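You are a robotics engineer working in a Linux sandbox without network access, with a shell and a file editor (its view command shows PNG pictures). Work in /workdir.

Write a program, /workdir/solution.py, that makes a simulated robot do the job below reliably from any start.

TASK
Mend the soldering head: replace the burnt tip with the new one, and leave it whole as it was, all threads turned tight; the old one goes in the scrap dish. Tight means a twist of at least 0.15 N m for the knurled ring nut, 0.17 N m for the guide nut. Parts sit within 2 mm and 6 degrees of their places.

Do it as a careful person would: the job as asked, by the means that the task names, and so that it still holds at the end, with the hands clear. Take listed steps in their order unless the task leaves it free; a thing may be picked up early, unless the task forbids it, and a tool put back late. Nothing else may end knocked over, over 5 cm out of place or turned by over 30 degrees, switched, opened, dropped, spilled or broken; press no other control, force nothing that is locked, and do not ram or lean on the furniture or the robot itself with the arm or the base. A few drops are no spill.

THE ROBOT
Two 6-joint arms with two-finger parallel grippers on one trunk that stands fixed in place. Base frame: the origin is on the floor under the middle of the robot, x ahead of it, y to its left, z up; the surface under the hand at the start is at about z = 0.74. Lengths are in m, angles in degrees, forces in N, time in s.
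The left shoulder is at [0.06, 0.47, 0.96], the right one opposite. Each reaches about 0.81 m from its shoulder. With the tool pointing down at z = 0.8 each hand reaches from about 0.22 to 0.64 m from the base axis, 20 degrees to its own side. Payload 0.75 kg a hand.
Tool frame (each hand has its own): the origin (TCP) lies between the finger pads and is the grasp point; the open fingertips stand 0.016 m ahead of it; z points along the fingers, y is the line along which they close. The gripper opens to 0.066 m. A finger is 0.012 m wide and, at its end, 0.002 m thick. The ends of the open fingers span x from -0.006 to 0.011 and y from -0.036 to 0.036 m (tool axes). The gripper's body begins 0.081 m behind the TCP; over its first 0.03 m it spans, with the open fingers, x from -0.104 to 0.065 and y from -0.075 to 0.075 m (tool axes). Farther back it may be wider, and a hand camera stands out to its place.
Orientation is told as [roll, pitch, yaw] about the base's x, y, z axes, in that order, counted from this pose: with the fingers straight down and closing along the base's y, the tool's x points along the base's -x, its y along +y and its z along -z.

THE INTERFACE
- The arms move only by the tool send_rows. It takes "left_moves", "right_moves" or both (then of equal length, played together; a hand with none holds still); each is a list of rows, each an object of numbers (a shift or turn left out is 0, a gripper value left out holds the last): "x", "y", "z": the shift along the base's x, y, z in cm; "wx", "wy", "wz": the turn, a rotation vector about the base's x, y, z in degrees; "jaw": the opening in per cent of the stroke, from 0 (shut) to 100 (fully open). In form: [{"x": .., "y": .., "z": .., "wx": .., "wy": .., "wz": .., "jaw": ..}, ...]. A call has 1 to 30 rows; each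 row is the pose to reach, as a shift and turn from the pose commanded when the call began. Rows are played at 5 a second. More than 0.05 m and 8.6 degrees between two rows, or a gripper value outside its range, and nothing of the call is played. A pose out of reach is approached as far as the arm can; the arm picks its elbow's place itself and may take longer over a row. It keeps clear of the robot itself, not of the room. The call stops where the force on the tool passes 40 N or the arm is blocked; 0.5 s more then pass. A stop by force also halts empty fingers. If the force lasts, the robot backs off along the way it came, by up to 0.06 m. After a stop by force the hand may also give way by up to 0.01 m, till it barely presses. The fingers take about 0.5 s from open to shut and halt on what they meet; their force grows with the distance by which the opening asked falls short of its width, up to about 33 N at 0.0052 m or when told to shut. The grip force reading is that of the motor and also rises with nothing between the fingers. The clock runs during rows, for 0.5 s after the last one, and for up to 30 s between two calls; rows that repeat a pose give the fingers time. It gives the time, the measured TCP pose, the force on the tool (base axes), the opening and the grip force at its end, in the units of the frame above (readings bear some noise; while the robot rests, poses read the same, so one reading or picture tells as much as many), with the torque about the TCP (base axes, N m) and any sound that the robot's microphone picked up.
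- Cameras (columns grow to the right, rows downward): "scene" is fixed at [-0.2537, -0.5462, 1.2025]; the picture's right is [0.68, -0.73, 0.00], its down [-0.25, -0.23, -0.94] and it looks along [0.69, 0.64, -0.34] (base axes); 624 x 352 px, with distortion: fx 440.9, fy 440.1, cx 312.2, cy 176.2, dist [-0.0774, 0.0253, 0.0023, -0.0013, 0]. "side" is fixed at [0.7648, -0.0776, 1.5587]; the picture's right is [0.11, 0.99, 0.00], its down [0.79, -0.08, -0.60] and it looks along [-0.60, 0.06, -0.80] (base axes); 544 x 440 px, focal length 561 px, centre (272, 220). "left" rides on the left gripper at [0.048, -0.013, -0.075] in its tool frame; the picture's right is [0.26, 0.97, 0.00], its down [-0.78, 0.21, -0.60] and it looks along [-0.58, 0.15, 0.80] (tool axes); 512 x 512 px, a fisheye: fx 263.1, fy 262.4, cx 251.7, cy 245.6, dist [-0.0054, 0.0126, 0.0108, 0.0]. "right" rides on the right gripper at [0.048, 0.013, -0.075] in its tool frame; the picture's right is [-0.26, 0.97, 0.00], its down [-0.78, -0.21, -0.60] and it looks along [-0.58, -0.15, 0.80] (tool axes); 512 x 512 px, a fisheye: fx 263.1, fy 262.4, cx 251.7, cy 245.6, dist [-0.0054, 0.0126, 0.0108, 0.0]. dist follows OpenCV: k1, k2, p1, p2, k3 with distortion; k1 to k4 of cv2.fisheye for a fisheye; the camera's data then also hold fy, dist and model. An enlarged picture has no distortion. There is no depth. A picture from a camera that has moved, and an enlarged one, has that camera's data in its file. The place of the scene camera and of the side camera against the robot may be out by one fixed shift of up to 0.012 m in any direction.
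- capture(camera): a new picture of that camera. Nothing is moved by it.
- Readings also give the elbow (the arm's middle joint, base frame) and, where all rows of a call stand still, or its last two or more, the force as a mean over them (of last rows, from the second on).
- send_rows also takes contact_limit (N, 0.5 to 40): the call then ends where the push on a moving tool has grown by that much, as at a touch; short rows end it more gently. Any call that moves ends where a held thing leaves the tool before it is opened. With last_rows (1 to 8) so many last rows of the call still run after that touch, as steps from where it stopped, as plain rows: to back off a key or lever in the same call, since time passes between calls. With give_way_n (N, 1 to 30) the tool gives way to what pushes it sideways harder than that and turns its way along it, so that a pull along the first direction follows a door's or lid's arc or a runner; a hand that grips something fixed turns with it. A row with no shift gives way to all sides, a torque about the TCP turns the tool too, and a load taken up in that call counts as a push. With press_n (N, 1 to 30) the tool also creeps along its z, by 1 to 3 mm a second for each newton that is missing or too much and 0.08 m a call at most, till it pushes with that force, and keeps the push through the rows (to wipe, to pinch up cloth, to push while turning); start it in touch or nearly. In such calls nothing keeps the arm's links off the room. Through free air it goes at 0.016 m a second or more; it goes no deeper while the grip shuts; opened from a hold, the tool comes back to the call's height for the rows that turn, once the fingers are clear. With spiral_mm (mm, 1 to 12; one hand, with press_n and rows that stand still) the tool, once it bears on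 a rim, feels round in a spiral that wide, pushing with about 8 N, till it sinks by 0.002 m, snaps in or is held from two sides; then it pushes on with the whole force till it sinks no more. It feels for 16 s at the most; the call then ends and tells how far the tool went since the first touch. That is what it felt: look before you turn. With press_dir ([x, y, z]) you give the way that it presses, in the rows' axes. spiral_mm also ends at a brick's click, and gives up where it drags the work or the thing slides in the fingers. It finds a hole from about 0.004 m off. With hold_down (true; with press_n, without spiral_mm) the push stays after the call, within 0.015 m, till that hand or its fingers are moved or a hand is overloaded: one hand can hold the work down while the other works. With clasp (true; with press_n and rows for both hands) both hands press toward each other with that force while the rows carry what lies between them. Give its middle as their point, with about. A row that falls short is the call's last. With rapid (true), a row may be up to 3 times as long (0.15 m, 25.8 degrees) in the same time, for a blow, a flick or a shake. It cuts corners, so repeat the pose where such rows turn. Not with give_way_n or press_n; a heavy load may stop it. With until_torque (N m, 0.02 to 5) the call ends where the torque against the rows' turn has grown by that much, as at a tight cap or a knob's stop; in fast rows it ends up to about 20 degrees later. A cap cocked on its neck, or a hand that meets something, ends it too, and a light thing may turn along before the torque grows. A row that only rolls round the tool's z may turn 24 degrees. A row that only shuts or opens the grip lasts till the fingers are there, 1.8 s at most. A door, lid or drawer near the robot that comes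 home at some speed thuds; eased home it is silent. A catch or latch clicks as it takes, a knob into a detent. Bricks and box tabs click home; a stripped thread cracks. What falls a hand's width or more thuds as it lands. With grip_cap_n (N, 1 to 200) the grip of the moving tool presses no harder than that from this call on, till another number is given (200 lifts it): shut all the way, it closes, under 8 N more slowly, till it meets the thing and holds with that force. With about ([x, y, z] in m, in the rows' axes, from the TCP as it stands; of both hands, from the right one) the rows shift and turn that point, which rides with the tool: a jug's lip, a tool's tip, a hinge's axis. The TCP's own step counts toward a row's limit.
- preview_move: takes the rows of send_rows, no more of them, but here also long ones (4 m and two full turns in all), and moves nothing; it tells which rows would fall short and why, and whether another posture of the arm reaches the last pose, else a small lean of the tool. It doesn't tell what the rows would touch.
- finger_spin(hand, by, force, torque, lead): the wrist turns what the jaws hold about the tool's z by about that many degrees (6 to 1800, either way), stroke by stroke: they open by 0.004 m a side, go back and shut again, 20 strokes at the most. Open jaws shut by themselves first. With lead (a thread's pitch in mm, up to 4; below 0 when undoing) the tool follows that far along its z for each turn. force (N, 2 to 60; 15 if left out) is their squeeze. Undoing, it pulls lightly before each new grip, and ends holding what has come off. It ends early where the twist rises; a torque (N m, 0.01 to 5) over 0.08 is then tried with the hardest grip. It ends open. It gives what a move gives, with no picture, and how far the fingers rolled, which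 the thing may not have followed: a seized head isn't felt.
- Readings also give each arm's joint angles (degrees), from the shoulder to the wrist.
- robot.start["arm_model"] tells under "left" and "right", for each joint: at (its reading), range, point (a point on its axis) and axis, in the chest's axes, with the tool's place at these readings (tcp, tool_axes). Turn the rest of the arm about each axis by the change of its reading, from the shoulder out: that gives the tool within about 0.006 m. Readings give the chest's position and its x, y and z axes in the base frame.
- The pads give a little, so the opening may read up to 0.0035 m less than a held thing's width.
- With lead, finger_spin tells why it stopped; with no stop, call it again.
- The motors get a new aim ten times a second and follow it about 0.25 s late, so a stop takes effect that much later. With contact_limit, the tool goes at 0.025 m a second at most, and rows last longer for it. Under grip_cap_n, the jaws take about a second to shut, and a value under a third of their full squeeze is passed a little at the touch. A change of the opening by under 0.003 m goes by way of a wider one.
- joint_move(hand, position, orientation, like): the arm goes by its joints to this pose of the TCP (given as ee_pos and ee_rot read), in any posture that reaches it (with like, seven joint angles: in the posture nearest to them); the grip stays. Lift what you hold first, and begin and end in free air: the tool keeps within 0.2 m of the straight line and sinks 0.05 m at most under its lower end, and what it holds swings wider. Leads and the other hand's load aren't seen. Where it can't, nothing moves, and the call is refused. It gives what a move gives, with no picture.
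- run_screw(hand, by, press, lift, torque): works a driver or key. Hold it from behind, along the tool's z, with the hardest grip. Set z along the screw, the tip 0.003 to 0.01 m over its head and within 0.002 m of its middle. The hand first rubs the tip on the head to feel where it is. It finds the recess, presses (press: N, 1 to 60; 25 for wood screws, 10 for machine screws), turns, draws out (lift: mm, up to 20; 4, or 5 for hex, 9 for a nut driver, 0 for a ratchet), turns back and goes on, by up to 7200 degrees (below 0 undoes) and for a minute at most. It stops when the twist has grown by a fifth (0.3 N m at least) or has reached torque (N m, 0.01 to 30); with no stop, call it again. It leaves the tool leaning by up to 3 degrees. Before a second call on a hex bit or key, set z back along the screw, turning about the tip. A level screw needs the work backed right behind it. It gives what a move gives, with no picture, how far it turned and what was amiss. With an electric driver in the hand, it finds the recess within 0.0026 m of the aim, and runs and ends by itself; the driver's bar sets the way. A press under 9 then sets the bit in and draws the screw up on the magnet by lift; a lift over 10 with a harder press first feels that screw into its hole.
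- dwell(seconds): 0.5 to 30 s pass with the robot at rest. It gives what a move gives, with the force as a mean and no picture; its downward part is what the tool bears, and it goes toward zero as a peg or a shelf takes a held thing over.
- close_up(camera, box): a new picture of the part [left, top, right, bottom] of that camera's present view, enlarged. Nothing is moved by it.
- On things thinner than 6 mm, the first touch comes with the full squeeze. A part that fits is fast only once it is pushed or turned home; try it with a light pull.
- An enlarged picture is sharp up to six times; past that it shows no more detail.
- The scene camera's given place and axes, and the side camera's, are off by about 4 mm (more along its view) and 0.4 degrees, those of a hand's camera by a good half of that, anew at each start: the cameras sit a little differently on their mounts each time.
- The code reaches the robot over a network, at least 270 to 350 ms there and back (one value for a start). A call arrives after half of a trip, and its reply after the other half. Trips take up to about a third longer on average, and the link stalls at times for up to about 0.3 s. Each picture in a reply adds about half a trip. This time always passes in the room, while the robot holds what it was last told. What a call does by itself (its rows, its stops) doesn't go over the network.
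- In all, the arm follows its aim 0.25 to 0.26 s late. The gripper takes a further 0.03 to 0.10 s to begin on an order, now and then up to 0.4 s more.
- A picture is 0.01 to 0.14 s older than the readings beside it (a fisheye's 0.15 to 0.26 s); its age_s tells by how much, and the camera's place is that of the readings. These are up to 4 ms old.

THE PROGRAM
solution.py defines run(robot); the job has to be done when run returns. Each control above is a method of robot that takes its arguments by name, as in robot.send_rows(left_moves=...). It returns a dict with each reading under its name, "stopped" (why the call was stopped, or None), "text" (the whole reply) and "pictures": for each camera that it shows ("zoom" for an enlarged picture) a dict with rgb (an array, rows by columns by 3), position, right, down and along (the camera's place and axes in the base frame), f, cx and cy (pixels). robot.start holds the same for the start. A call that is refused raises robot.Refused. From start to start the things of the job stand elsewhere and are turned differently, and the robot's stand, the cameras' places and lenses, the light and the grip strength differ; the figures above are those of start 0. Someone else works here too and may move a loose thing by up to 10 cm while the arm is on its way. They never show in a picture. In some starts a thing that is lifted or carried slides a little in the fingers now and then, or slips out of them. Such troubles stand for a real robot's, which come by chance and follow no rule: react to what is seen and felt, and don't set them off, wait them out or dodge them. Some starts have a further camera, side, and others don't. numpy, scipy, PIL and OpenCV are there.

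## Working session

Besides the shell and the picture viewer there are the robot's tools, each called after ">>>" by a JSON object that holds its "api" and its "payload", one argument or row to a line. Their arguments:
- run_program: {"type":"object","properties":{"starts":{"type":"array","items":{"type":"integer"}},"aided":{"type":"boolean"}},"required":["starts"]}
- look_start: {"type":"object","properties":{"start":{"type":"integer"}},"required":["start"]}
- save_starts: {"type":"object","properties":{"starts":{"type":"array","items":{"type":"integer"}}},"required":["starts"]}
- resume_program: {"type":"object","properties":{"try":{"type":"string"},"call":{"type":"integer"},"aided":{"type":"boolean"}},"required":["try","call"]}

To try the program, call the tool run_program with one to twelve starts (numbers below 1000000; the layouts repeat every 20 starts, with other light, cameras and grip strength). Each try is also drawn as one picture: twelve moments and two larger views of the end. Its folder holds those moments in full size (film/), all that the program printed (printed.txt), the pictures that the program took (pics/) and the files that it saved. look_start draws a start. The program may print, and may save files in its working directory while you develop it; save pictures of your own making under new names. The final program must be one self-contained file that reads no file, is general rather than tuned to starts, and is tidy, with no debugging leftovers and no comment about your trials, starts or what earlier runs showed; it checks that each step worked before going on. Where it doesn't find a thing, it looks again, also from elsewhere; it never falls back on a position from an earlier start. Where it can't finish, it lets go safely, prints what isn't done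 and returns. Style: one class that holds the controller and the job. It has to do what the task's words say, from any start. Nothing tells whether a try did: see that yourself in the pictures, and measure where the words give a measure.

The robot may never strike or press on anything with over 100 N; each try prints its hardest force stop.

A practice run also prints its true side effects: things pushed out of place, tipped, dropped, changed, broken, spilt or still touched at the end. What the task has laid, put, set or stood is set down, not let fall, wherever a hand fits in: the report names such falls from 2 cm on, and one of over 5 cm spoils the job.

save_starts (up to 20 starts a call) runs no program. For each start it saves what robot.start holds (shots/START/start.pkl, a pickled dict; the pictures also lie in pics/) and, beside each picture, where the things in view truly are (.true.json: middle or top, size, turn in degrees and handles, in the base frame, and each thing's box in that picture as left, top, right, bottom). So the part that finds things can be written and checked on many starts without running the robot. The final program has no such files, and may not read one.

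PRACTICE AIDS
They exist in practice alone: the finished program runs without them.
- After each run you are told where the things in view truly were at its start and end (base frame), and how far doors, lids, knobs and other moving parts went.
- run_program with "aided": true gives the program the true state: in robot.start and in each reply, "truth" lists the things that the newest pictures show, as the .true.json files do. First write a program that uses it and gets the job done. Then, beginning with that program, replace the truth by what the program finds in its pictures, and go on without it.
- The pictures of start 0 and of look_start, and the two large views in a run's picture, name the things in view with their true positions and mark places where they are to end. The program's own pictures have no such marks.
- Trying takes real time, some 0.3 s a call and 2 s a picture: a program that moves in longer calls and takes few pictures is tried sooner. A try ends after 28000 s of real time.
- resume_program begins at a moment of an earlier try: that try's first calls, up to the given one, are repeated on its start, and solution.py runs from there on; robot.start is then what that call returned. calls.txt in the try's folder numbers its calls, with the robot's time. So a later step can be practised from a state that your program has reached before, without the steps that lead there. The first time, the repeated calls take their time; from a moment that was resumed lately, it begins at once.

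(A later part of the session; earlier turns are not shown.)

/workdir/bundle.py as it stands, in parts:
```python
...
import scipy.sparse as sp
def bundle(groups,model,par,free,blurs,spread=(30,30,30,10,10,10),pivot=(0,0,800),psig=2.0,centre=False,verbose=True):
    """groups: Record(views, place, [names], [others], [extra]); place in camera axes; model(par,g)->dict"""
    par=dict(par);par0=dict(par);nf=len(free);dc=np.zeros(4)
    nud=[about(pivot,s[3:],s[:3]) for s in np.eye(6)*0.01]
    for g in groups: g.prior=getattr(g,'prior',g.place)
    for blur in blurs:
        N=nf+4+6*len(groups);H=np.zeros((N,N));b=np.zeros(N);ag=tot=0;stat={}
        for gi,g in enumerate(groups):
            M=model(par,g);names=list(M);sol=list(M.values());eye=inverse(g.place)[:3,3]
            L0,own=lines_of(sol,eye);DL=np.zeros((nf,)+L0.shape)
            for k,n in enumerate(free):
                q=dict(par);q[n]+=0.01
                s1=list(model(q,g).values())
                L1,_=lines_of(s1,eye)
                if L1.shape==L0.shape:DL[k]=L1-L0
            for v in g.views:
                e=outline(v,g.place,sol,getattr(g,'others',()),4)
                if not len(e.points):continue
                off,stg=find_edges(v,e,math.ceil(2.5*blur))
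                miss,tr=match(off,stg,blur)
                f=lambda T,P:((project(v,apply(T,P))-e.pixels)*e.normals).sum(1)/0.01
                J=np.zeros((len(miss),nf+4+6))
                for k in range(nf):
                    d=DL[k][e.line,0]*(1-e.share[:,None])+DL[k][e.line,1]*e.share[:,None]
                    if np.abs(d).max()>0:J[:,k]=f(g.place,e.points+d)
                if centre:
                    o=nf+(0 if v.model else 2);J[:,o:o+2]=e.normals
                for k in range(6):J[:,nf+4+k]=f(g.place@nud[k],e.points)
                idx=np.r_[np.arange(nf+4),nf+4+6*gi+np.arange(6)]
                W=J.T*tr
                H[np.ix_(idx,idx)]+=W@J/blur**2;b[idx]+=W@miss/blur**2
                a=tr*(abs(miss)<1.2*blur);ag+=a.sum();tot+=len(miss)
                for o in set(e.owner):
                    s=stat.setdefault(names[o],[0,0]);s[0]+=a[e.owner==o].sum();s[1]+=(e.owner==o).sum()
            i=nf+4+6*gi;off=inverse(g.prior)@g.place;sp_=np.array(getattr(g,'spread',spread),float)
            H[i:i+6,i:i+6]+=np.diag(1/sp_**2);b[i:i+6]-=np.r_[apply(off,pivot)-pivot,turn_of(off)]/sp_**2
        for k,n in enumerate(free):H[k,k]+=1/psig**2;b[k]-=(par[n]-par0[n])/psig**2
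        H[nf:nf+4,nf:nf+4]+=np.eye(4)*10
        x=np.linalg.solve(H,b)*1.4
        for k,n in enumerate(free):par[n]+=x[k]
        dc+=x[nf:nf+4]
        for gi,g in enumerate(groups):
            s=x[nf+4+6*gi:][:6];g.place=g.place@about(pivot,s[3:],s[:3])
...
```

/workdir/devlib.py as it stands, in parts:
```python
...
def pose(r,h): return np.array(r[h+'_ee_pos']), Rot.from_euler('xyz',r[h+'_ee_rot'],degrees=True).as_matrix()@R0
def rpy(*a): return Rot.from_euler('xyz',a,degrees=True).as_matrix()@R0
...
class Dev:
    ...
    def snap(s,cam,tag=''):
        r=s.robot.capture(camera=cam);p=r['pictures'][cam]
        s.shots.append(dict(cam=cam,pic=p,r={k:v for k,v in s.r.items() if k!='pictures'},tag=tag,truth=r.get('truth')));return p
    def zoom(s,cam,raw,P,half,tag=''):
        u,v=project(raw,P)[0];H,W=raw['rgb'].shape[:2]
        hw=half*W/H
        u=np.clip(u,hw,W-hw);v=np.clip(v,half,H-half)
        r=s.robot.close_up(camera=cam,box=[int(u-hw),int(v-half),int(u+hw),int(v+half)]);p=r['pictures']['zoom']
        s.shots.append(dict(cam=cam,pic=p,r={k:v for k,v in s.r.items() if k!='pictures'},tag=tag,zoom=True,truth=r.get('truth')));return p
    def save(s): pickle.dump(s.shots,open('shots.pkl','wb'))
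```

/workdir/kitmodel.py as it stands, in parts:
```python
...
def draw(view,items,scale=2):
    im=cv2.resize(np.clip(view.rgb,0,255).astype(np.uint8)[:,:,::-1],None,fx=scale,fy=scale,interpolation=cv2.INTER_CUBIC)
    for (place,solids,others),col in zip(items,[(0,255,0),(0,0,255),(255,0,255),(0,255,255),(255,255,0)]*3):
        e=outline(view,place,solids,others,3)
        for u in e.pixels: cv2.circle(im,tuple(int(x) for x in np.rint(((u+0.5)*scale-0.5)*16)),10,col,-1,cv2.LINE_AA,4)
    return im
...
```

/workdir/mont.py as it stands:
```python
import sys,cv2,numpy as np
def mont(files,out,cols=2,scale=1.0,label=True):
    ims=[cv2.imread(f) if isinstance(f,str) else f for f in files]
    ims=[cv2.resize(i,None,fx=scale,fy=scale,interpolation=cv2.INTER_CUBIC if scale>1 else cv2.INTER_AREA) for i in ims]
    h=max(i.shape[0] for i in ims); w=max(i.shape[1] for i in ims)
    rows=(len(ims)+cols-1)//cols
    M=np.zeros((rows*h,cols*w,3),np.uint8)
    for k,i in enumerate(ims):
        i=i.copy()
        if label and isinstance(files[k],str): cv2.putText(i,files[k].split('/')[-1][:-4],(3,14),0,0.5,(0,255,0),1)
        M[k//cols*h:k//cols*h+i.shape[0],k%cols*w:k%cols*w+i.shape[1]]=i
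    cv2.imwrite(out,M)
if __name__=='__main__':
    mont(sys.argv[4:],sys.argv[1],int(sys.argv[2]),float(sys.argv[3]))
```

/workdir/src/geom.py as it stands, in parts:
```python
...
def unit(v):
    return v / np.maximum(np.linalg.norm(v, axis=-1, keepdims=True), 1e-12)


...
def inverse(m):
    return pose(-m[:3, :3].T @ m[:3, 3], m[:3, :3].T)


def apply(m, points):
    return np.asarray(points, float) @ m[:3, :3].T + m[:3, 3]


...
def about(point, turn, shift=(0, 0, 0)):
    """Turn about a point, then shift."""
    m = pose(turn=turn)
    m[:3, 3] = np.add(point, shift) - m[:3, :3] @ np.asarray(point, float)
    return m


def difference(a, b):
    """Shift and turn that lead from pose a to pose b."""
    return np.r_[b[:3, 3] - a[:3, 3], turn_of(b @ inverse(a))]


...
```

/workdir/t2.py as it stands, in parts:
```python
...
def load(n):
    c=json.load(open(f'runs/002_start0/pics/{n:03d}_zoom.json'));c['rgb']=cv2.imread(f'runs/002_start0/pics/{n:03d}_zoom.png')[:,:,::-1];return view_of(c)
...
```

View /workdir/v/a.png

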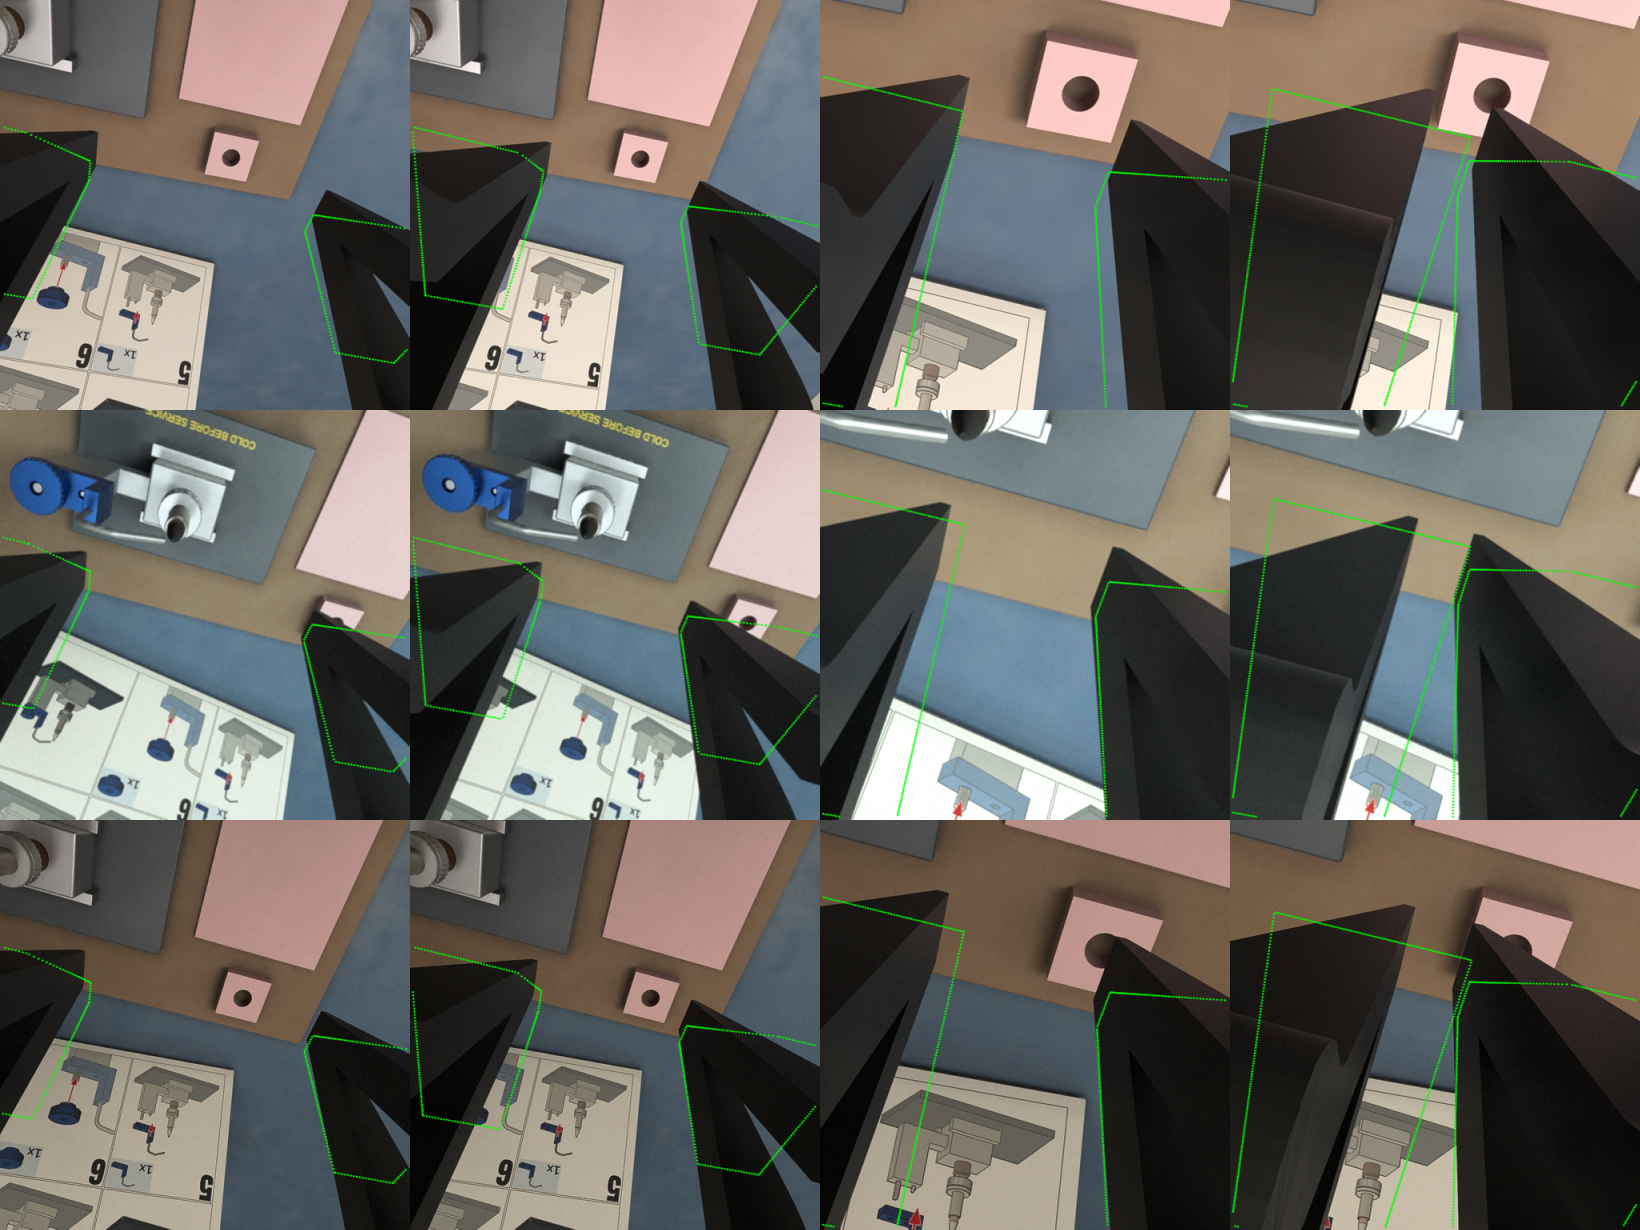

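```bash
cd /workdir; python3 - <<'EOF'
s=open('bundle.py').read()
s=s.replace('''        for gi,g in enumerate(groups):
            M=model(par,g)''','''        for gi,g,vs in [(gi,g,vs) for gi,g in enumerate(groups) for vs in ([[v] for v in g.views] if per_view else [g.views])]:
            g.view=vs[0]
            M=model(par,g)''').replace("            for v in g.views:\n                e=outline","            for v in vs:\n                e=outline").replace("verbose=True)","verbose=True,per_view=False)")
s=s.replace("            i=nf+4+6*gi;off","        for gi,g in enumerate(groups):\n            i=nf+4+6*gi;off")
s=s.replace("                if not len(e.points):continue","                if hasattr(g,'keep'):\n                    m=g.keep(e.points);e=Record(**{k:x[m] for k,x in vars(e).items()})\n                if not len(e.points):continue")
open('bundle.py','w').write(s)
EOF
cat > t3.py <<'EOF'
from bundle import *
import pickle
from mont import mont
FP=dict(zt=16,xa=-2,xb=7,yi=0.6,yo=2.2,xc=-8,xd=21,yj=2,yp=13)
def fing(p,gap):
    p=Record(**p);S={}
    for s in(1,-1):
        S[s]=box((p.xc,p.xd),(s*(gap/2+p.yj),s*(gap/2+p.yp)),(-25,p.zt),top=((p.xa,p.xb),(s*(gap/2+p.yi),s*(gap/2+p.yo))),creases=False)
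    return S
G0=pickle.load(open('fingG.pkl','rb'));G={}
for g in G0:
    g.views[0].gap=g.gap
    G.setdefault(g.key,Record(views=[],place=g.place,keep=lambda P:P[:,2]>-22,key=g.key)).views+=g.views
G=list(G.values())
m=lambda p,g:fing(p,g.view.gap)
p=bundle(G,m,FP,[k for k in FP if k!='zt'],(16,16,12,12,8,8,6,6,4,4,3,3,2,2,1.5,1,1,1),spread=(.13,.13,.13,.015,.015,.015),pivot=(47.5,0,-75),per_view=True,psig=3) if 0 else FP
p=bundle(G,m,FP,[k for k in FP if k!='zt'],(16,16,12,12,8,8,6,6,4,4,3,3,2,2,1.5,1,1,1),spread=(1.3,1.3,1.3,.1,.1,.1),pivot=(47.5,0,-75),per_view=True,psig=3)
for g in G:print(g.key,np.round(difference(inverse(g.prior),inverse(g.place)),2))
mont([draw(v,[(g.place,list(fing(p,v.gap).values()),())],1) for g in (G[0],G[3],G[4]) for v in g.views],'v/a.png',4,0.8)
EOF
export OMP_NUM_THREADS=1; python3 t3.py
```

```text
agree 0.802 centre [0. 0. 0. 0.]
xa=-0.13?, xb=9.84?, yi=-0.11, yo=1.69, xc=-14.74?, xd=17.73?, yj=3.98, yp=20.36
{1: 0.79, -1: 0.81}
('005_start4', 'left') [-0.83 -0.52 -2.13  0.16  0.01  0.19]
('005_start4', 'right') [ 2.55  2.27 -1.73 -0.09  0.12  0.13]
('005_start7', 'left') [ 1.72  1.15 -0.08  0.01  0.08 -0.23]
('005_start7', 'right') [-2.77  1.01  3.31 -0.15 -0.01 -0.1 ]
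('005_start17', 'left') [-1.8   1.7   1.01 -0.03  0.02  0.01]
('005_start17', 'right') [ 2.1   0.06 -3.89  0.07 -0.    0.02]
```

View /workdir/v/a.png

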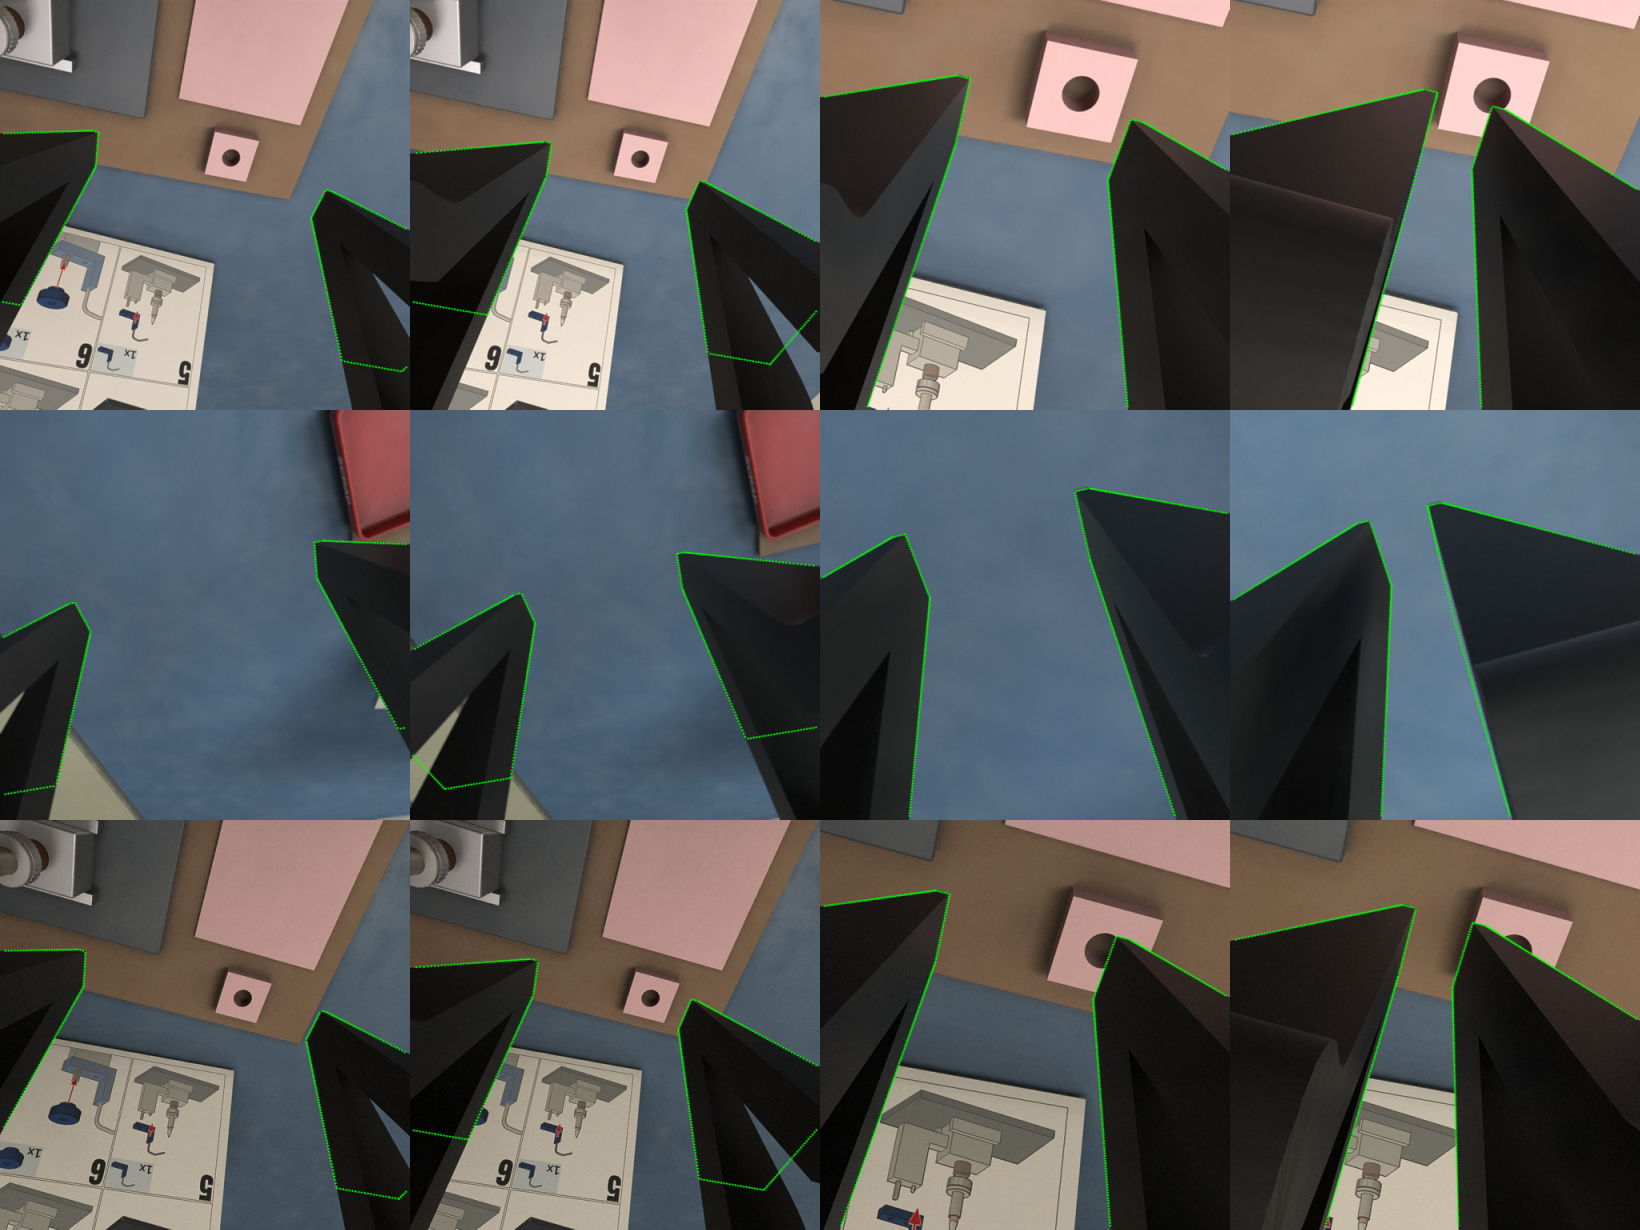

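```bash
cd /workdir
cat > solution.py <<'EOF'
import sys; sys.path.insert(0,'/workdir')
from devlib import *
import builtins
def run(robot):
    d=Dev(robot);rng=np.random.default_rng(1);log=[]
    import devlib; devlib.print=lambda *a:None
    T={t['name']:np.array(t['centre']) for t in robot.start['truth'] if 'centre' in t}
    O=T['burnt tip'].copy();O[2]=0
    def go(h,p,R,**k):
        r=d.go(h,p,R,**k);log.append((h,np.array(p),R,{k:v for k,v in r.items() if k.startswith(h)},len(d.shots)))
    def wander(h,p,R,n):
        go(h,p,R,hold=1);d.snap(h)
        for i in range(n):
            s=rng.choice([0.3,1])
            go(h,p+rng.normal(size=3)*0.008*s,Rot.from_rotvec(rng.normal(size=3)*2*s,degrees=True).as_matrix()@R,step=0.01)
            if i%2:d.snap(h)
    d.go('right',(0.33,-0.28,1.05))
    raw=d.snap('left');p,R=pose(d.r,'left');d.zoom('left',raw,p+R@(0,0,0.005),125,'jaw')
    raw=d.snap('right');p,R=pose(d.r,'right');d.zoom('right',raw,p+R@(0,0,0.005),125,'jaw')
    wander('left',O+(0,0,0.96),rpy(0,0,0),16)
    for yaw in(90,45,-45,-90,-135,-90,0): go('left',O+(0,0,0.96),rpy(0,0,yaw),hold=1);d.snap('left')
    wander('left',O+(0,0.15,0.95),rpy(0,0,0),0)
    wander('left',O+(-0.02,0.17,0.83),rpy(0,0,0),12)
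    go('left',O+(0,0.25,1.0),rpy(0,0,0))
    az=np.degrees(np.arctan2(O[1]+0.47,O[0]-0.06))
    wander('right',O+(0,-0.04,0.97),rpy(0,-45,az),16)
    wander('right',O+(0.03,-0.19,0.87),rpy(0,-45,az),6)
    d.save();pickle.dump((log,robot.start['arm_model'],O),open('log.pkl','wb'))
EOF
```

```text
(no output)
```

>>> {"api": "run_program", "payload": {
  "starts": [0,2,24],
  "aided": true
}}

```text
start 0: the program ran to its end; ended at 123 s after 105 calls; force stops 0; side effects: none; picture: runs/006_start0/film.png
truly, at the start (base frame, m): new tip middle [0.4, -0.14, 0.778], turned -90.0 degrees; tip sleeve middle [0.35, 0.04, 0.852], turned -90.0 degrees; wire guide middle [0.35, -0.002, 0.878], turned -90.0 degrees; knurled ring nut middle [0.35, 0.04, 0.833], turned -90.0 degrees; guide nut middle [0.35, -0.03, 0.865], turned -90.0 degrees; burnt tip middle [0.35, 0.04, 0.862], turned -90.0 degrees; scrap dish top [0.375, -0.234, 0.752], turned 52.0 degrees; scrap dish middle [0.375, -0.234, 0.758], turned 52.0 degrees; service stand middle [0.35, 0.04, 0.809], turned -90.0 degrees; brown kit board middle [0.35, 0.02, 0.751], turned -90.0 degrees; soldering head leaflet middle [0.589, 0.003, 0.873], turned -92.0 degrees
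truly, at the end (base frame, m): new tip middle [0.4, -0.14, 0.778], turned -90.0 degrees; tip sleeve middle [0.35, 0.04, 0.852], turned -90.0 degrees; wire guide middle [0.35, -0.002, 0.878], turned -90.0 degrees; knurled ring nut middle [0.35, 0.04, 0.833], turned -90.0 degrees; guide nut middle [0.35, -0.03, 0.865], turned -90.0 degrees; burnt tip middle [0.35, 0.04, 0.862], turned -90.0 degrees; scrap dish top [0.375, -0.234, 0.752], turned 52.0 degrees; scrap dish middle [0.375, -0.234, 0.758], turned 52.0 degrees; service stand middle [0.35, 0.04, 0.809], turned -90.0 degrees; brown kit board middle [0.35, 0.02, 0.751], turned -90.0 degrees; soldering head leaflet middle [0.589, 0.003, 0.873], turned -92.0 degrees

start 2: the program ran to its end; ended at 134 s after 105 calls; force stops 0; side effects: none; picture: runs/006_start2/film.png
truly, at the start (base frame, m): new tip middle [0.4, -0.09, 0.778], turned -90.0 degrees; tip sleeve middle [0.35, 0.09, 0.852], turned -90.0 degrees; wire guide middle [0.35, 0.048, 0.878], turned -90.0 degrees; knurled ring nut middle [0.35, 0.09, 0.833], turned -90.0 degrees; guide nut middle [0.35, 0.02, 0.865], turned -90.0 degrees; burnt tip middle [0.35, 0.09, 0.862], turned -90.0 degrees; scrap dish top [0.33, -0.123, 0.752], turned 86.0 degrees; service stand middle [0.35, 0.09, 0.809], turned -90.0 degrees; brown kit board middle [0.35, 0.07, 0.751], turned -90.0 degrees; scrap dish middle [0.33, -0.123, 0.758], turned 86.0 degrees; soldering head leaflet middle [0.613, -0.011, 0.873], turned -93.0 degrees
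truly, at the end (base frame, m): new tip middle [0.4, -0.09, 0.778], turned -90.0 degrees; tip sleeve middle [0.35, 0.09, 0.852], turned -90.0 degrees; wire guide middle [0.35, 0.048, 0.878], turned -90.0 degrees; knurled ring nut middle [0.35, 0.09, 0.833], turned -90.0 degrees; guide nut middle [0.35, 0.02, 0.865], turned -90.0 degrees; burnt tip middle [0.35, 0.09, 0.862], turned -90.0 degrees; scrap dish top [0.33, -0.123, 0.752], turned 86.0 degrees; scrap dish middle [0.33, -0.123, 0.758], turned 86.0 degrees; service stand middle [0.35, 0.09, 0.809], turned -90.0 degrees; brown kit board middle [0.35, 0.07, 0.751], turned -90.0 degrees; soldering head leaflet middle [0.613, -0.011, 0.873], turned -93.0 degrees

start 24: the program ran to its end; ended at 117 s after 105 calls; force stops 0; side effects: none; picture: runs/006_start24/film.png
truly, at the start (base frame, m): new tip middle [0.45, -0.09, 0.778], turned -90.0 degrees; tip sleeve middle [0.4, 0.09, 0.852], turned -90.0 degrees; wire guide middle [0.4, 0.048, 0.878], turned -90.0 degrees; knurled ring nut middle [0.4, 0.09, 0.833], turned -90.0 degrees; guide nut middle [0.4, 0.02, 0.865], turned -90.0 degrees; burnt tip middle [0.4, 0.09, 0.862], turned -90.0 degrees; scrap dish top [0.456, -0.182, 0.752], turned 94.0 degrees; service stand middle [0.4, 0.09, 0.809], turned -90.0 degrees; brown kit board middle [0.4, 0.07, 0.751], turned -90.0 degrees; scrap dish middle [0.456, -0.182, 0.758], turned 94.0 degrees; soldering head leaflet middle [0.679, 0.054, 0.873], turned -97.0 degrees
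truly, at the end (base frame, m): new tip middle [0.45, -0.09, 0.778], turned -90.0 degrees; tip sleeve middle [0.4, 0.09, 0.852], turned -90.0 degrees; wire guide middle [0.4, 0.048, 0.878], turned -90.0 degrees; knurled ring nut middle [0.4, 0.09, 0.833], turned -90.0 degrees; guide nut middle [0.4, 0.02, 0.865], turned -90.0 degrees; burnt tip middle [0.4, 0.09, 0.862], turned -90.0 degrees; scrap dish top [0.456, -0.182, 0.752], turned 94.0 degrees; scrap dish middle [0.456, -0.182, 0.758], turned 94.0 degrees; service stand middle [0.4, 0.09, 0.809], turned -90.0 degrees; brown kit board middle [0.4, 0.07, 0.751], turned -90.0 degrees; soldering head leaflet middle [0.679, 0.054, 0.873], turned -97.0 degrees
```

```bash
cd /workdir; cat > src/kin.py <<'EOF'


# ---------------------------------------------------------------- arm geometry

def chain_of(model, chest):
    """The six moving joints of an arm, with its tool's pose at their given readings."""
    moving = [k for k, axis in enumerate(model["axis"]) if np.any(axis)]
    take = lambda name: np.array(model[name], float)[moving]
    axes = Rotation.from_matrix(np.array(model["tool_axes"]).T).as_matrix()
    return Record(moving=moving, at=take("at"), range=take("range"), axes=unit(take("axis")),
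                  points=take("point") * 1000 + chest, tool=pose(np.array(model["tcp"]) * 1000 + chest, axes))


def forward(chain, joints, slopes=False):
    """Tool pose at these joint angles; with `slopes` also its shift and turn per degree."""
    m, columns = np.eye(4), []
    for point, axis, angle in zip(chain.points, chain.axes, joints - chain.at):
        columns.append((apply(m, point), m[:3, :3] @ axis))
        m = m @ about(point, axis * angle)
    m = m @ chain.tool
    if not slopes:
        return m
    points, axes = np.array(columns).transpose(1, 0, 2)
    return m, np.c_[np.radians(np.cross(axes, m[:3, 3] - points)), axes].T


def solve(chain, goal, joints):
    """Joint angles near `joints` that bring the tool to `goal`, and what is left of the way."""
    weights = np.array([1, 1, 1, 3, 3, 3.0])
    for _ in range(40):
        tool, slopes = forward(chain, joints, True)
        miss, slopes = difference(tool, goal) * weights, slopes * weights[:, None]
        if np.linalg.norm(miss) < 0.005:
            break
        step = np.linalg.solve(slopes.T @ slopes + 0.01 * np.eye(6), slopes.T @ miss)
        joints = joints + step * min(1.0, 15 / max(np.abs(step).max(), 1e-9))
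        joints[2] = max(joints[2], STRAIGHT_ELBOW)
    return joints, np.linalg.norm(miss)


STRAIGHT_ELBOW = 14.0
EOF
cat > t4.py <<'EOF'
from kitmodel import *
exec(open('src/kin.py').read())
import pickle
from devlib import pose as rp
import matplotlib; 
EOF
python3 -c "import matplotlib" 2>&1
cat > t4.py <<'EOF'
from kitmodel import *
exec(open('src/kin.py').read())
import pickle
from devlib import pose as rp
np.set_printoptions(linewidth=200,suppress=True,precision=2)
for run in('006_start0','006_start2','006_start24'):
    log,am,O=pickle.load(open(f'runs/{run}/log.pkl','rb'))
    for H in('left','right'):
        ch=chain_of(am[H],np.array([0,0,960.]));qp=None;rows=[]
        for h,p,R,r,n in log:
            if h!=H:continue
            qr=np.array(r[h+'_joint angles'])[ch.moving];pm,Rm=rp(r,h)
            q,_=solve(ch,pose(pm*1000,Rm),qr);c,_=solve(ch,pose(p*1000,R),qr)
            T,J=forward(ch,q,True)
            tau=np.degrees(J[:3]).T@np.array(r[h+'_contact_force'])/1000+J[3:].T@np.array(r[h+'_wrist_torque'])
            if qp is not None:rows.append((q-qp,c-q,tau,q-qr,q))
            qp=q
        A=np.array(rows)
        print(run,H,'q-qr',A[:,3].mean(0),A[:,3].std(0))
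        for j in range(6):
            up=A[A[:,0,j]>0.25,1,j];dn=A[A[:,0,j]<-0.25,1,j];k=np.polyfit(A[:,1,j],A[:,2,j],1)
            print(f'  j{j} up {np.median(up):.2f}±{up.std():.2f} dn {np.median(dn):.2f}±{dn.std():.2f}  tau/lag {k[0]:.2f} off {k[1]:.2f} res {np.std(A[:,2,j]-np.polyval(k,A[:,1,j])):.2f}')
        if run=='006_start0' and H=='left':
            for a in A:print('     ',a[0],a[1],a[2])
EOF
python3 t4.py
```

```text
Traceback (most recent call last):
  File "<string>", line 1, in <module>
    import matplotlib
ModuleNotFoundError: No module named 'matplotlib'
006_start0 left q-qr [-0.    0.01 -0.03  0.01  0.    0.01] [0.04 0.04 0.07 0.04 0.06 0.05]
  j0 up 0.29±0.15 dn 0.05±0.12  tau/lag -0.29 off 0.06 res 0.23
  j1 up 1.06±0.76 dn -0.28±0.47  tau/lag 0.18 off 0.15 res 0.62
  j2 up -0.47±0.45 dn -1.37±1.03  tau/lag -0.69 off -0.59 res 1.80
  j3 up -0.09±0.41 dn -0.45±0.47  tau/lag -0.03 off -0.01 res 0.11
  j4 up 0.49±1.01 dn 0.03±0.47  tau/lag 0.05 off -0.14 res 1.31
  j5 up 0.42±0.28 dn 0.21±0.32  tau/lag 0.01 off -0.00 res 0.03
      [-0.07  0.55 -0.5   0.03  0.09 -0.07] [-0.34  0.95 -1.73 -0.17  0.97 -0.36] [0.23 0.89 2.42 0.18 1.72 0.02]
      [-1.04  0.14 -0.97  0.65  0.94 -1.97] [-0.04  0.76 -1.73  0.13  1.12 -0.3 ] [0.17 0.58 2.2  0.01 1.65 0.01]
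      [ 0.79 -0.1   1.54 -0.57 -1.5   1.71] [ 0.23 -0.62 -0.29 -0.45  0.03  0.41] [ 0.27 -0.33 -1.92  0.18 -1.51 -0.02]
      [ 2.1  -0.01 -0.9  -5.41  0.36 -1.08] [ 0.29 -0.67 -1.06 -0.39  0.49  0.21] [ 0.4   1.04 -0.12  0.27 -0.66  0.01]
      [-1.41  0.04 -0.69  3.86  1.35  1.45] [-0.04  0.53 -0.81  0.13  0.34  0.42] [ 0.12  1.1   2.41 -0.03  1.6  -0.01]
      [-1.59  0.13  1.37 -0.48 -3.65 -0.4 ] [ 0.01 -1.14 -0.38 -0.26  0.32 -0.06] [-0.15 -0.73 -3.01 -0.05 -2.3   0.04]
      [ 1.05 -0.12  0.16  2.01  1.46  0.49] [ 0.22 -0.35 -0.7   0.13  0.57  0.27] [-0.27 -0.46 -0.9  -0.19 -0.66 -0.  ]
      [ 0.06  1.9  -5.53 -0.21  5.32 -1.24] [ 0.3   0.91 -1.6  -0.41  0.86 -0.03] [0.09 1.24 2.55 0.1  1.75 0.02]
      [ 0.01 -1.24  7.06 -0.73 -4.85 -0.73] [ 0.24 -1.09 -0.47 -0.28  0.4  -0.14] [-0.05 -0.58 -2.49  0.04 -1.86  0.01]
      [ 0.19 -2.42  1.96 -0.04 -3.81  2.43] [ 0.19 -1.   -0.47  0.06  0.25  0.48] [-0.   -0.29 -2.49 -0.09 -1.99 -0.01]
      [-0.78  1.15 -3.06  1.45  3.72 -1.3 ] [ 0.1   1.01 -1.69 -0.09  1.05  0.23] [0.12 0.5  2.06 0.02 1.56 0.03]
      [ 0.42 -0.08 -0.39 -0.76  0.67 -0.04] [ 0.3   0.48 -1.14 -0.33  0.6   0.22] [-0.27 -0.05  0.12 -0.05  0.2  -0.02]
      [ 0.11  0.05  1.24 -0.1  -1.84  1.42] [-0.06 -0.79 -0.23  0.2  -0.02 -0.04] [ 0.02 -0.21 -2.1   0.   -1.72  0.02]
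      [-0.25  2.83 -6.54  0.54  4.9   0.62] [-0.1   1.12 -1.85 -0.    0.97  0.26] [ 0.27  0.88  2.06  0.04  1.44 -0.01]
      [-0.39 -4.12  7.76  1.97 -7.25 -1.71] [-0.12 -1.04 -0.26  0.09  0.02 -0.35] [ 0.51 -0.66 -2.73  0.14 -2.02 -0.02]
      [ 0.93  0.94 -1.91 -2.26  3.55  1.25] [ 0.05  0.86 -1.42 -0.35  0.94  0.07] [-0.24  0.84  2.12 -0.07  1.4   0.  ]
      [ 0.04  1.56 -3.03 -1.1   2.49 89.37] [-0.4  -0.47  0.91  1.09 -1.52 -0.13] [-0.23  0.82  2.18 -0.03  1.51 -0.01]
      [ -0.06  -0.     1.32   0.36  -1.5  -44.84] [-0.34 -0.43 -0.46  0.75  0.03 -0.29] [ 0.07 -0.27 -1.88 -0.03 -1.52  0.02]
      [ -0.53  -0.18   0.36   1.49  -0.13 -90.51] [ 0.21 -0.23 -0.88 -0.78  0.23  0.25] [ 0.4   0.12 -0.48  0.14 -0.42  0.02]
      [ -0.08   0.22  -1.48   0.15   1.64 -44.97] [ 0.3  -0.46  0.64 -0.96 -1.43  0.22] [ 0.05  0.93  2.42 -0.06  1.67 -0.01]
      [ -0.09   0.56  -1.18  -0.27   1.45 -44.98] [ 0.39 -1.05  1.87 -0.71 -2.93  0.2 ] [-0.67  0.8   2.18 -0.21  1.56 -0.01]
      [ 0.01  0.19  0.65  0.31 -1.38 44.5 ] [ 0.37 -1.21  1.17 -1.   -1.5   0.7 ] [ 0.03 -0.92 -1.9   0.01 -1.24 -0.04]
      [ 0.24 -0.51  2.12 -0.9  -2.17 90.25] [ 0.11 -0.69 -0.98 -0.04  0.66  0.42] [-0.32 -0.29 -2.18 -0.06 -1.79 -0.  ]
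      [-12.05 -23.55  37.8    0.24 -14.68 -11.75] [ 0.16 -0.22 -0.35 -0.29  0.    0.15] [ 0.32  0.16 -1.87  0.08 -1.25 -0.01]
      [ -0.07   4.76  17.14   0.12 -23.31  -0.26] [ 0.15  1.52 -0.81 -0.4   0.13  0.32] [-0.4  -1.06 -1.01 -0.21 -0.12 -0.01]
      [ 0.34  1.31 -0.41 -0.5   0.3   0.27] [ 0.37  1.32 -1.32 -0.95  0.34  0.88] [-0.3   0.4   1.75 -0.03  0.82  0.06]
      [-0.15 -0.02  0.03  0.55  0.14 -0.71] [-0.02  0.06 -0.67 -0.46  0.12  0.36] [ 0.11  0.03 -1.91 -0.09 -1.18 -0.08]
      [-0.1  -1.42  2.01 -0.24 -1.94  1.06] [ 0.35 -0.08 -0.5  -0.73 -0.27  0.71] [ 0.04  0.15 -1.84  0.1  -1.12  0.03]
      [-0.16  4.28 -4.93 -2.17  0.81 -0.31] [ 0.03  1.33 -1.67 -0.72  0.64  0.57] [0.2  0.28 1.66 0.18 0.85 0.03]
      [ 0.4  -2.95  3.06  0.66 -0.44  0.36] [ 0.21  0.08 -0.71  0.06  0.19  0.22] [ 0.09  0.05 -1.96 -0.06 -1.17 -0.03]
      [-1.38 -0.06  1.18  6.39 -0.05 -5.03] [ 0.08  1.1  -0.53 -0.24  0.14  0.16] [-0.04 -0.82 -1.01 -0.06 -0.43 -0.07]
      [ 0.69  0.24 -2.05 -4.57  2.2   1.93] [ 0.58  1.63 -1.72 -0.83  0.63  0.7 ] [0.05 0.42 1.72 0.08 0.84 0.04]
      [ 0.01  0.34  0.7   0.6  -3.62  4.37] [-0.05  1.13 -0.44 -0.1  -0.38  0.38] [ 0.29 -0.65 -0.84  0.06 -0.16 -0.03]
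      [ 0.71 -0.   -0.16 -0.95  3.01 -1.82] [ 0.57  0.49 -1.38 -0.8   0.46  1.02] [-0.19  0.84  0.73 -0.07  0.01 -0.  ]
      [ 0.04 -0.03 -1.06 -2.8   4.02  0.96] [ 0.3   0.38 -1.3  -0.55  0.36  0.58] [-0.11  0.85  0.55  0.04 -0.11  0.03]
      [ 0.82 -1.47  3.35 -0.56 -6.97  4.  ] [ 0.32  0.17 -0.5  -0.49 -0.23  0.8 ] [ 0.02 -0.16 -2.19  0.01 -1.17  0.  ]
      [ 0.77  0.93 -4.2   1.91  6.79 -1.74] [ 0.26  1.56 -1.51 -0.11  0.47  0.26] [-0.07  0.12  1.62 -0.11  0.9  -0.06]
      [-14.17 -19.49  -6.77   1.74  24.96 -15.53] [ 0.25 -0.28 -0.56 -0.48  0.07  0.45] [-0.02  1.03  0.66 -0.05 -0.26 -0.  ]
006_start0 right q-qr [-0.01 -0.   -0.01  0.02  0.01 -0.03] [0.04 0.04 0.06 0.21 0.05 0.21]
  j0 up 0.72±0.14 dn 0.40±0.16  tau/lag -0.33 off 0.24 res 0.34
  j1 up 0.46±0.15 dn -1.02±0.51  tau/lag -0.54 off 0.11 res 0.51
  j2 up 0.19±0.13 dn -0.86±0.25  tau/lag -2.69 off -0.52 res 0.57
  j3 up -2.64±3.26 dn -3.23±2.69  tau/lag -0.00 off -0.00 res 0.09
  j4 up -0.43±0.56 dn -0.91±0.49  tau/lag 0.25 off 0.22 res 0.58
  j5 up 3.55±2.65 dn 2.74±3.04  tau/lag 0.01 off -0.02 res 0.03
006_start2 left q-qr [-0.   -0.01 -0.   -0.01  0.01  0.  ] [0.03 0.04 0.06 0.04 0.04 0.06]
  j0 up 0.07±0.13 dn -0.19±0.18  tau/lag -0.09 off -0.04 res 0.22
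  j1 up 0.82±0.70 dn -0.51±0.44  tau/lag -0.02 off 0.29 res 0.52
  j2 up -0.12±0.40 dn -0.76±0.87  tau/lag -0.70 off -0.21 res 1.42
  j3 up 0.37±0.51 dn 0.10±0.19  tau/lag -0.02 off -0.01 res 0.11
  j4 up 0.23±0.91 dn -0.44±0.34  tau/lag 0.16 off -0.12 res 0.91
  j5 up 0.16±0.32 dn -0.30±0.31  tau/lag -0.02 off -0.00 res 0.03
006_start2 right q-qr [-0.01 -0.03  0.03  0.02 -0.02 -0.02] [0.04 0.03 0.06 0.16 0.06 0.17]
  j0 up 0.67±0.10 dn 0.34±0.13  tau/lag -0.75 off 0.33 res 0.23
  j1 up 0.48±0.07 dn -1.06±0.25  tau/lag -0.58 off 0.01 res 0.47
  j2 up 0.22±0.26 dn -0.69±0.36  tau/lag -2.06 off -0.47 res 0.67
  j3 up -2.17±3.36 dn -3.39±3.08  tau/lag -0.00 off -0.00 res 0.09
  j4 up -0.82±0.53 dn -0.94±0.49  tau/lag 0.39 off 0.31 res 0.58
  j5 up 3.49±2.66 dn 2.18±3.30  tau/lag 0.01 off -0.01 res 0.05
006_start24 left q-qr [ 0.01 -0.    0.02 -0.01 -0.01 -0.01] [0.03 0.04 0.06 0.04 0.06 0.05]
  j0 up 0.31±0.14 dn 0.00±0.16  tau/lag -0.15 off 0.16 res 0.23
  j1 up 0.67±0.83 dn -0.72±0.40  tau/lag 0.15 off 0.17 res 0.70
  j2 up -0.38±0.50 dn -1.04±1.05  tau/lag -0.92 off -0.49 res 1.93
  j3 up -0.13±0.39 dn -0.44±0.47  tau/lag -0.05 off 0.04 res 0.11
  j4 up 0.34±0.95 dn 0.03±0.48  tau/lag 0.11 off -0.08 res 1.38
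  j5 up 0.50±0.33 dn 0.08±0.30  tau/lag -0.01 off 0.01 res 0.03
006_start24 right q-qr [ 0.01  0.01 -0.    0.01 -0.02  0.01] [0.03 0.04 0.05 0.14 0.05 0.15]
  j0 up 0.58±0.16 dn 0.29±0.09  tau/lag -0.10 off 0.06 res 0.34
  j1 up 0.38±0.07 dn -1.16±0.27  tau/lag -0.41 off 0.07 res 0.51
  j2 up 0.14±0.26 dn -0.87±0.26  tau/lag -2.20 off -0.77 res 0.78
  j3 up -1.86±1.60 dn -2.93±1.06  tau/lag -0.01 off -0.01 res 0.08
  j4 up -0.21±0.68 dn -0.72±0.59  tau/lag 0.41 off 0.29 res 0.74
  j5 up 2.81±1.17 dn 1.93±1.44  tau/lag 0.01 off -0.02 res 0.04
```

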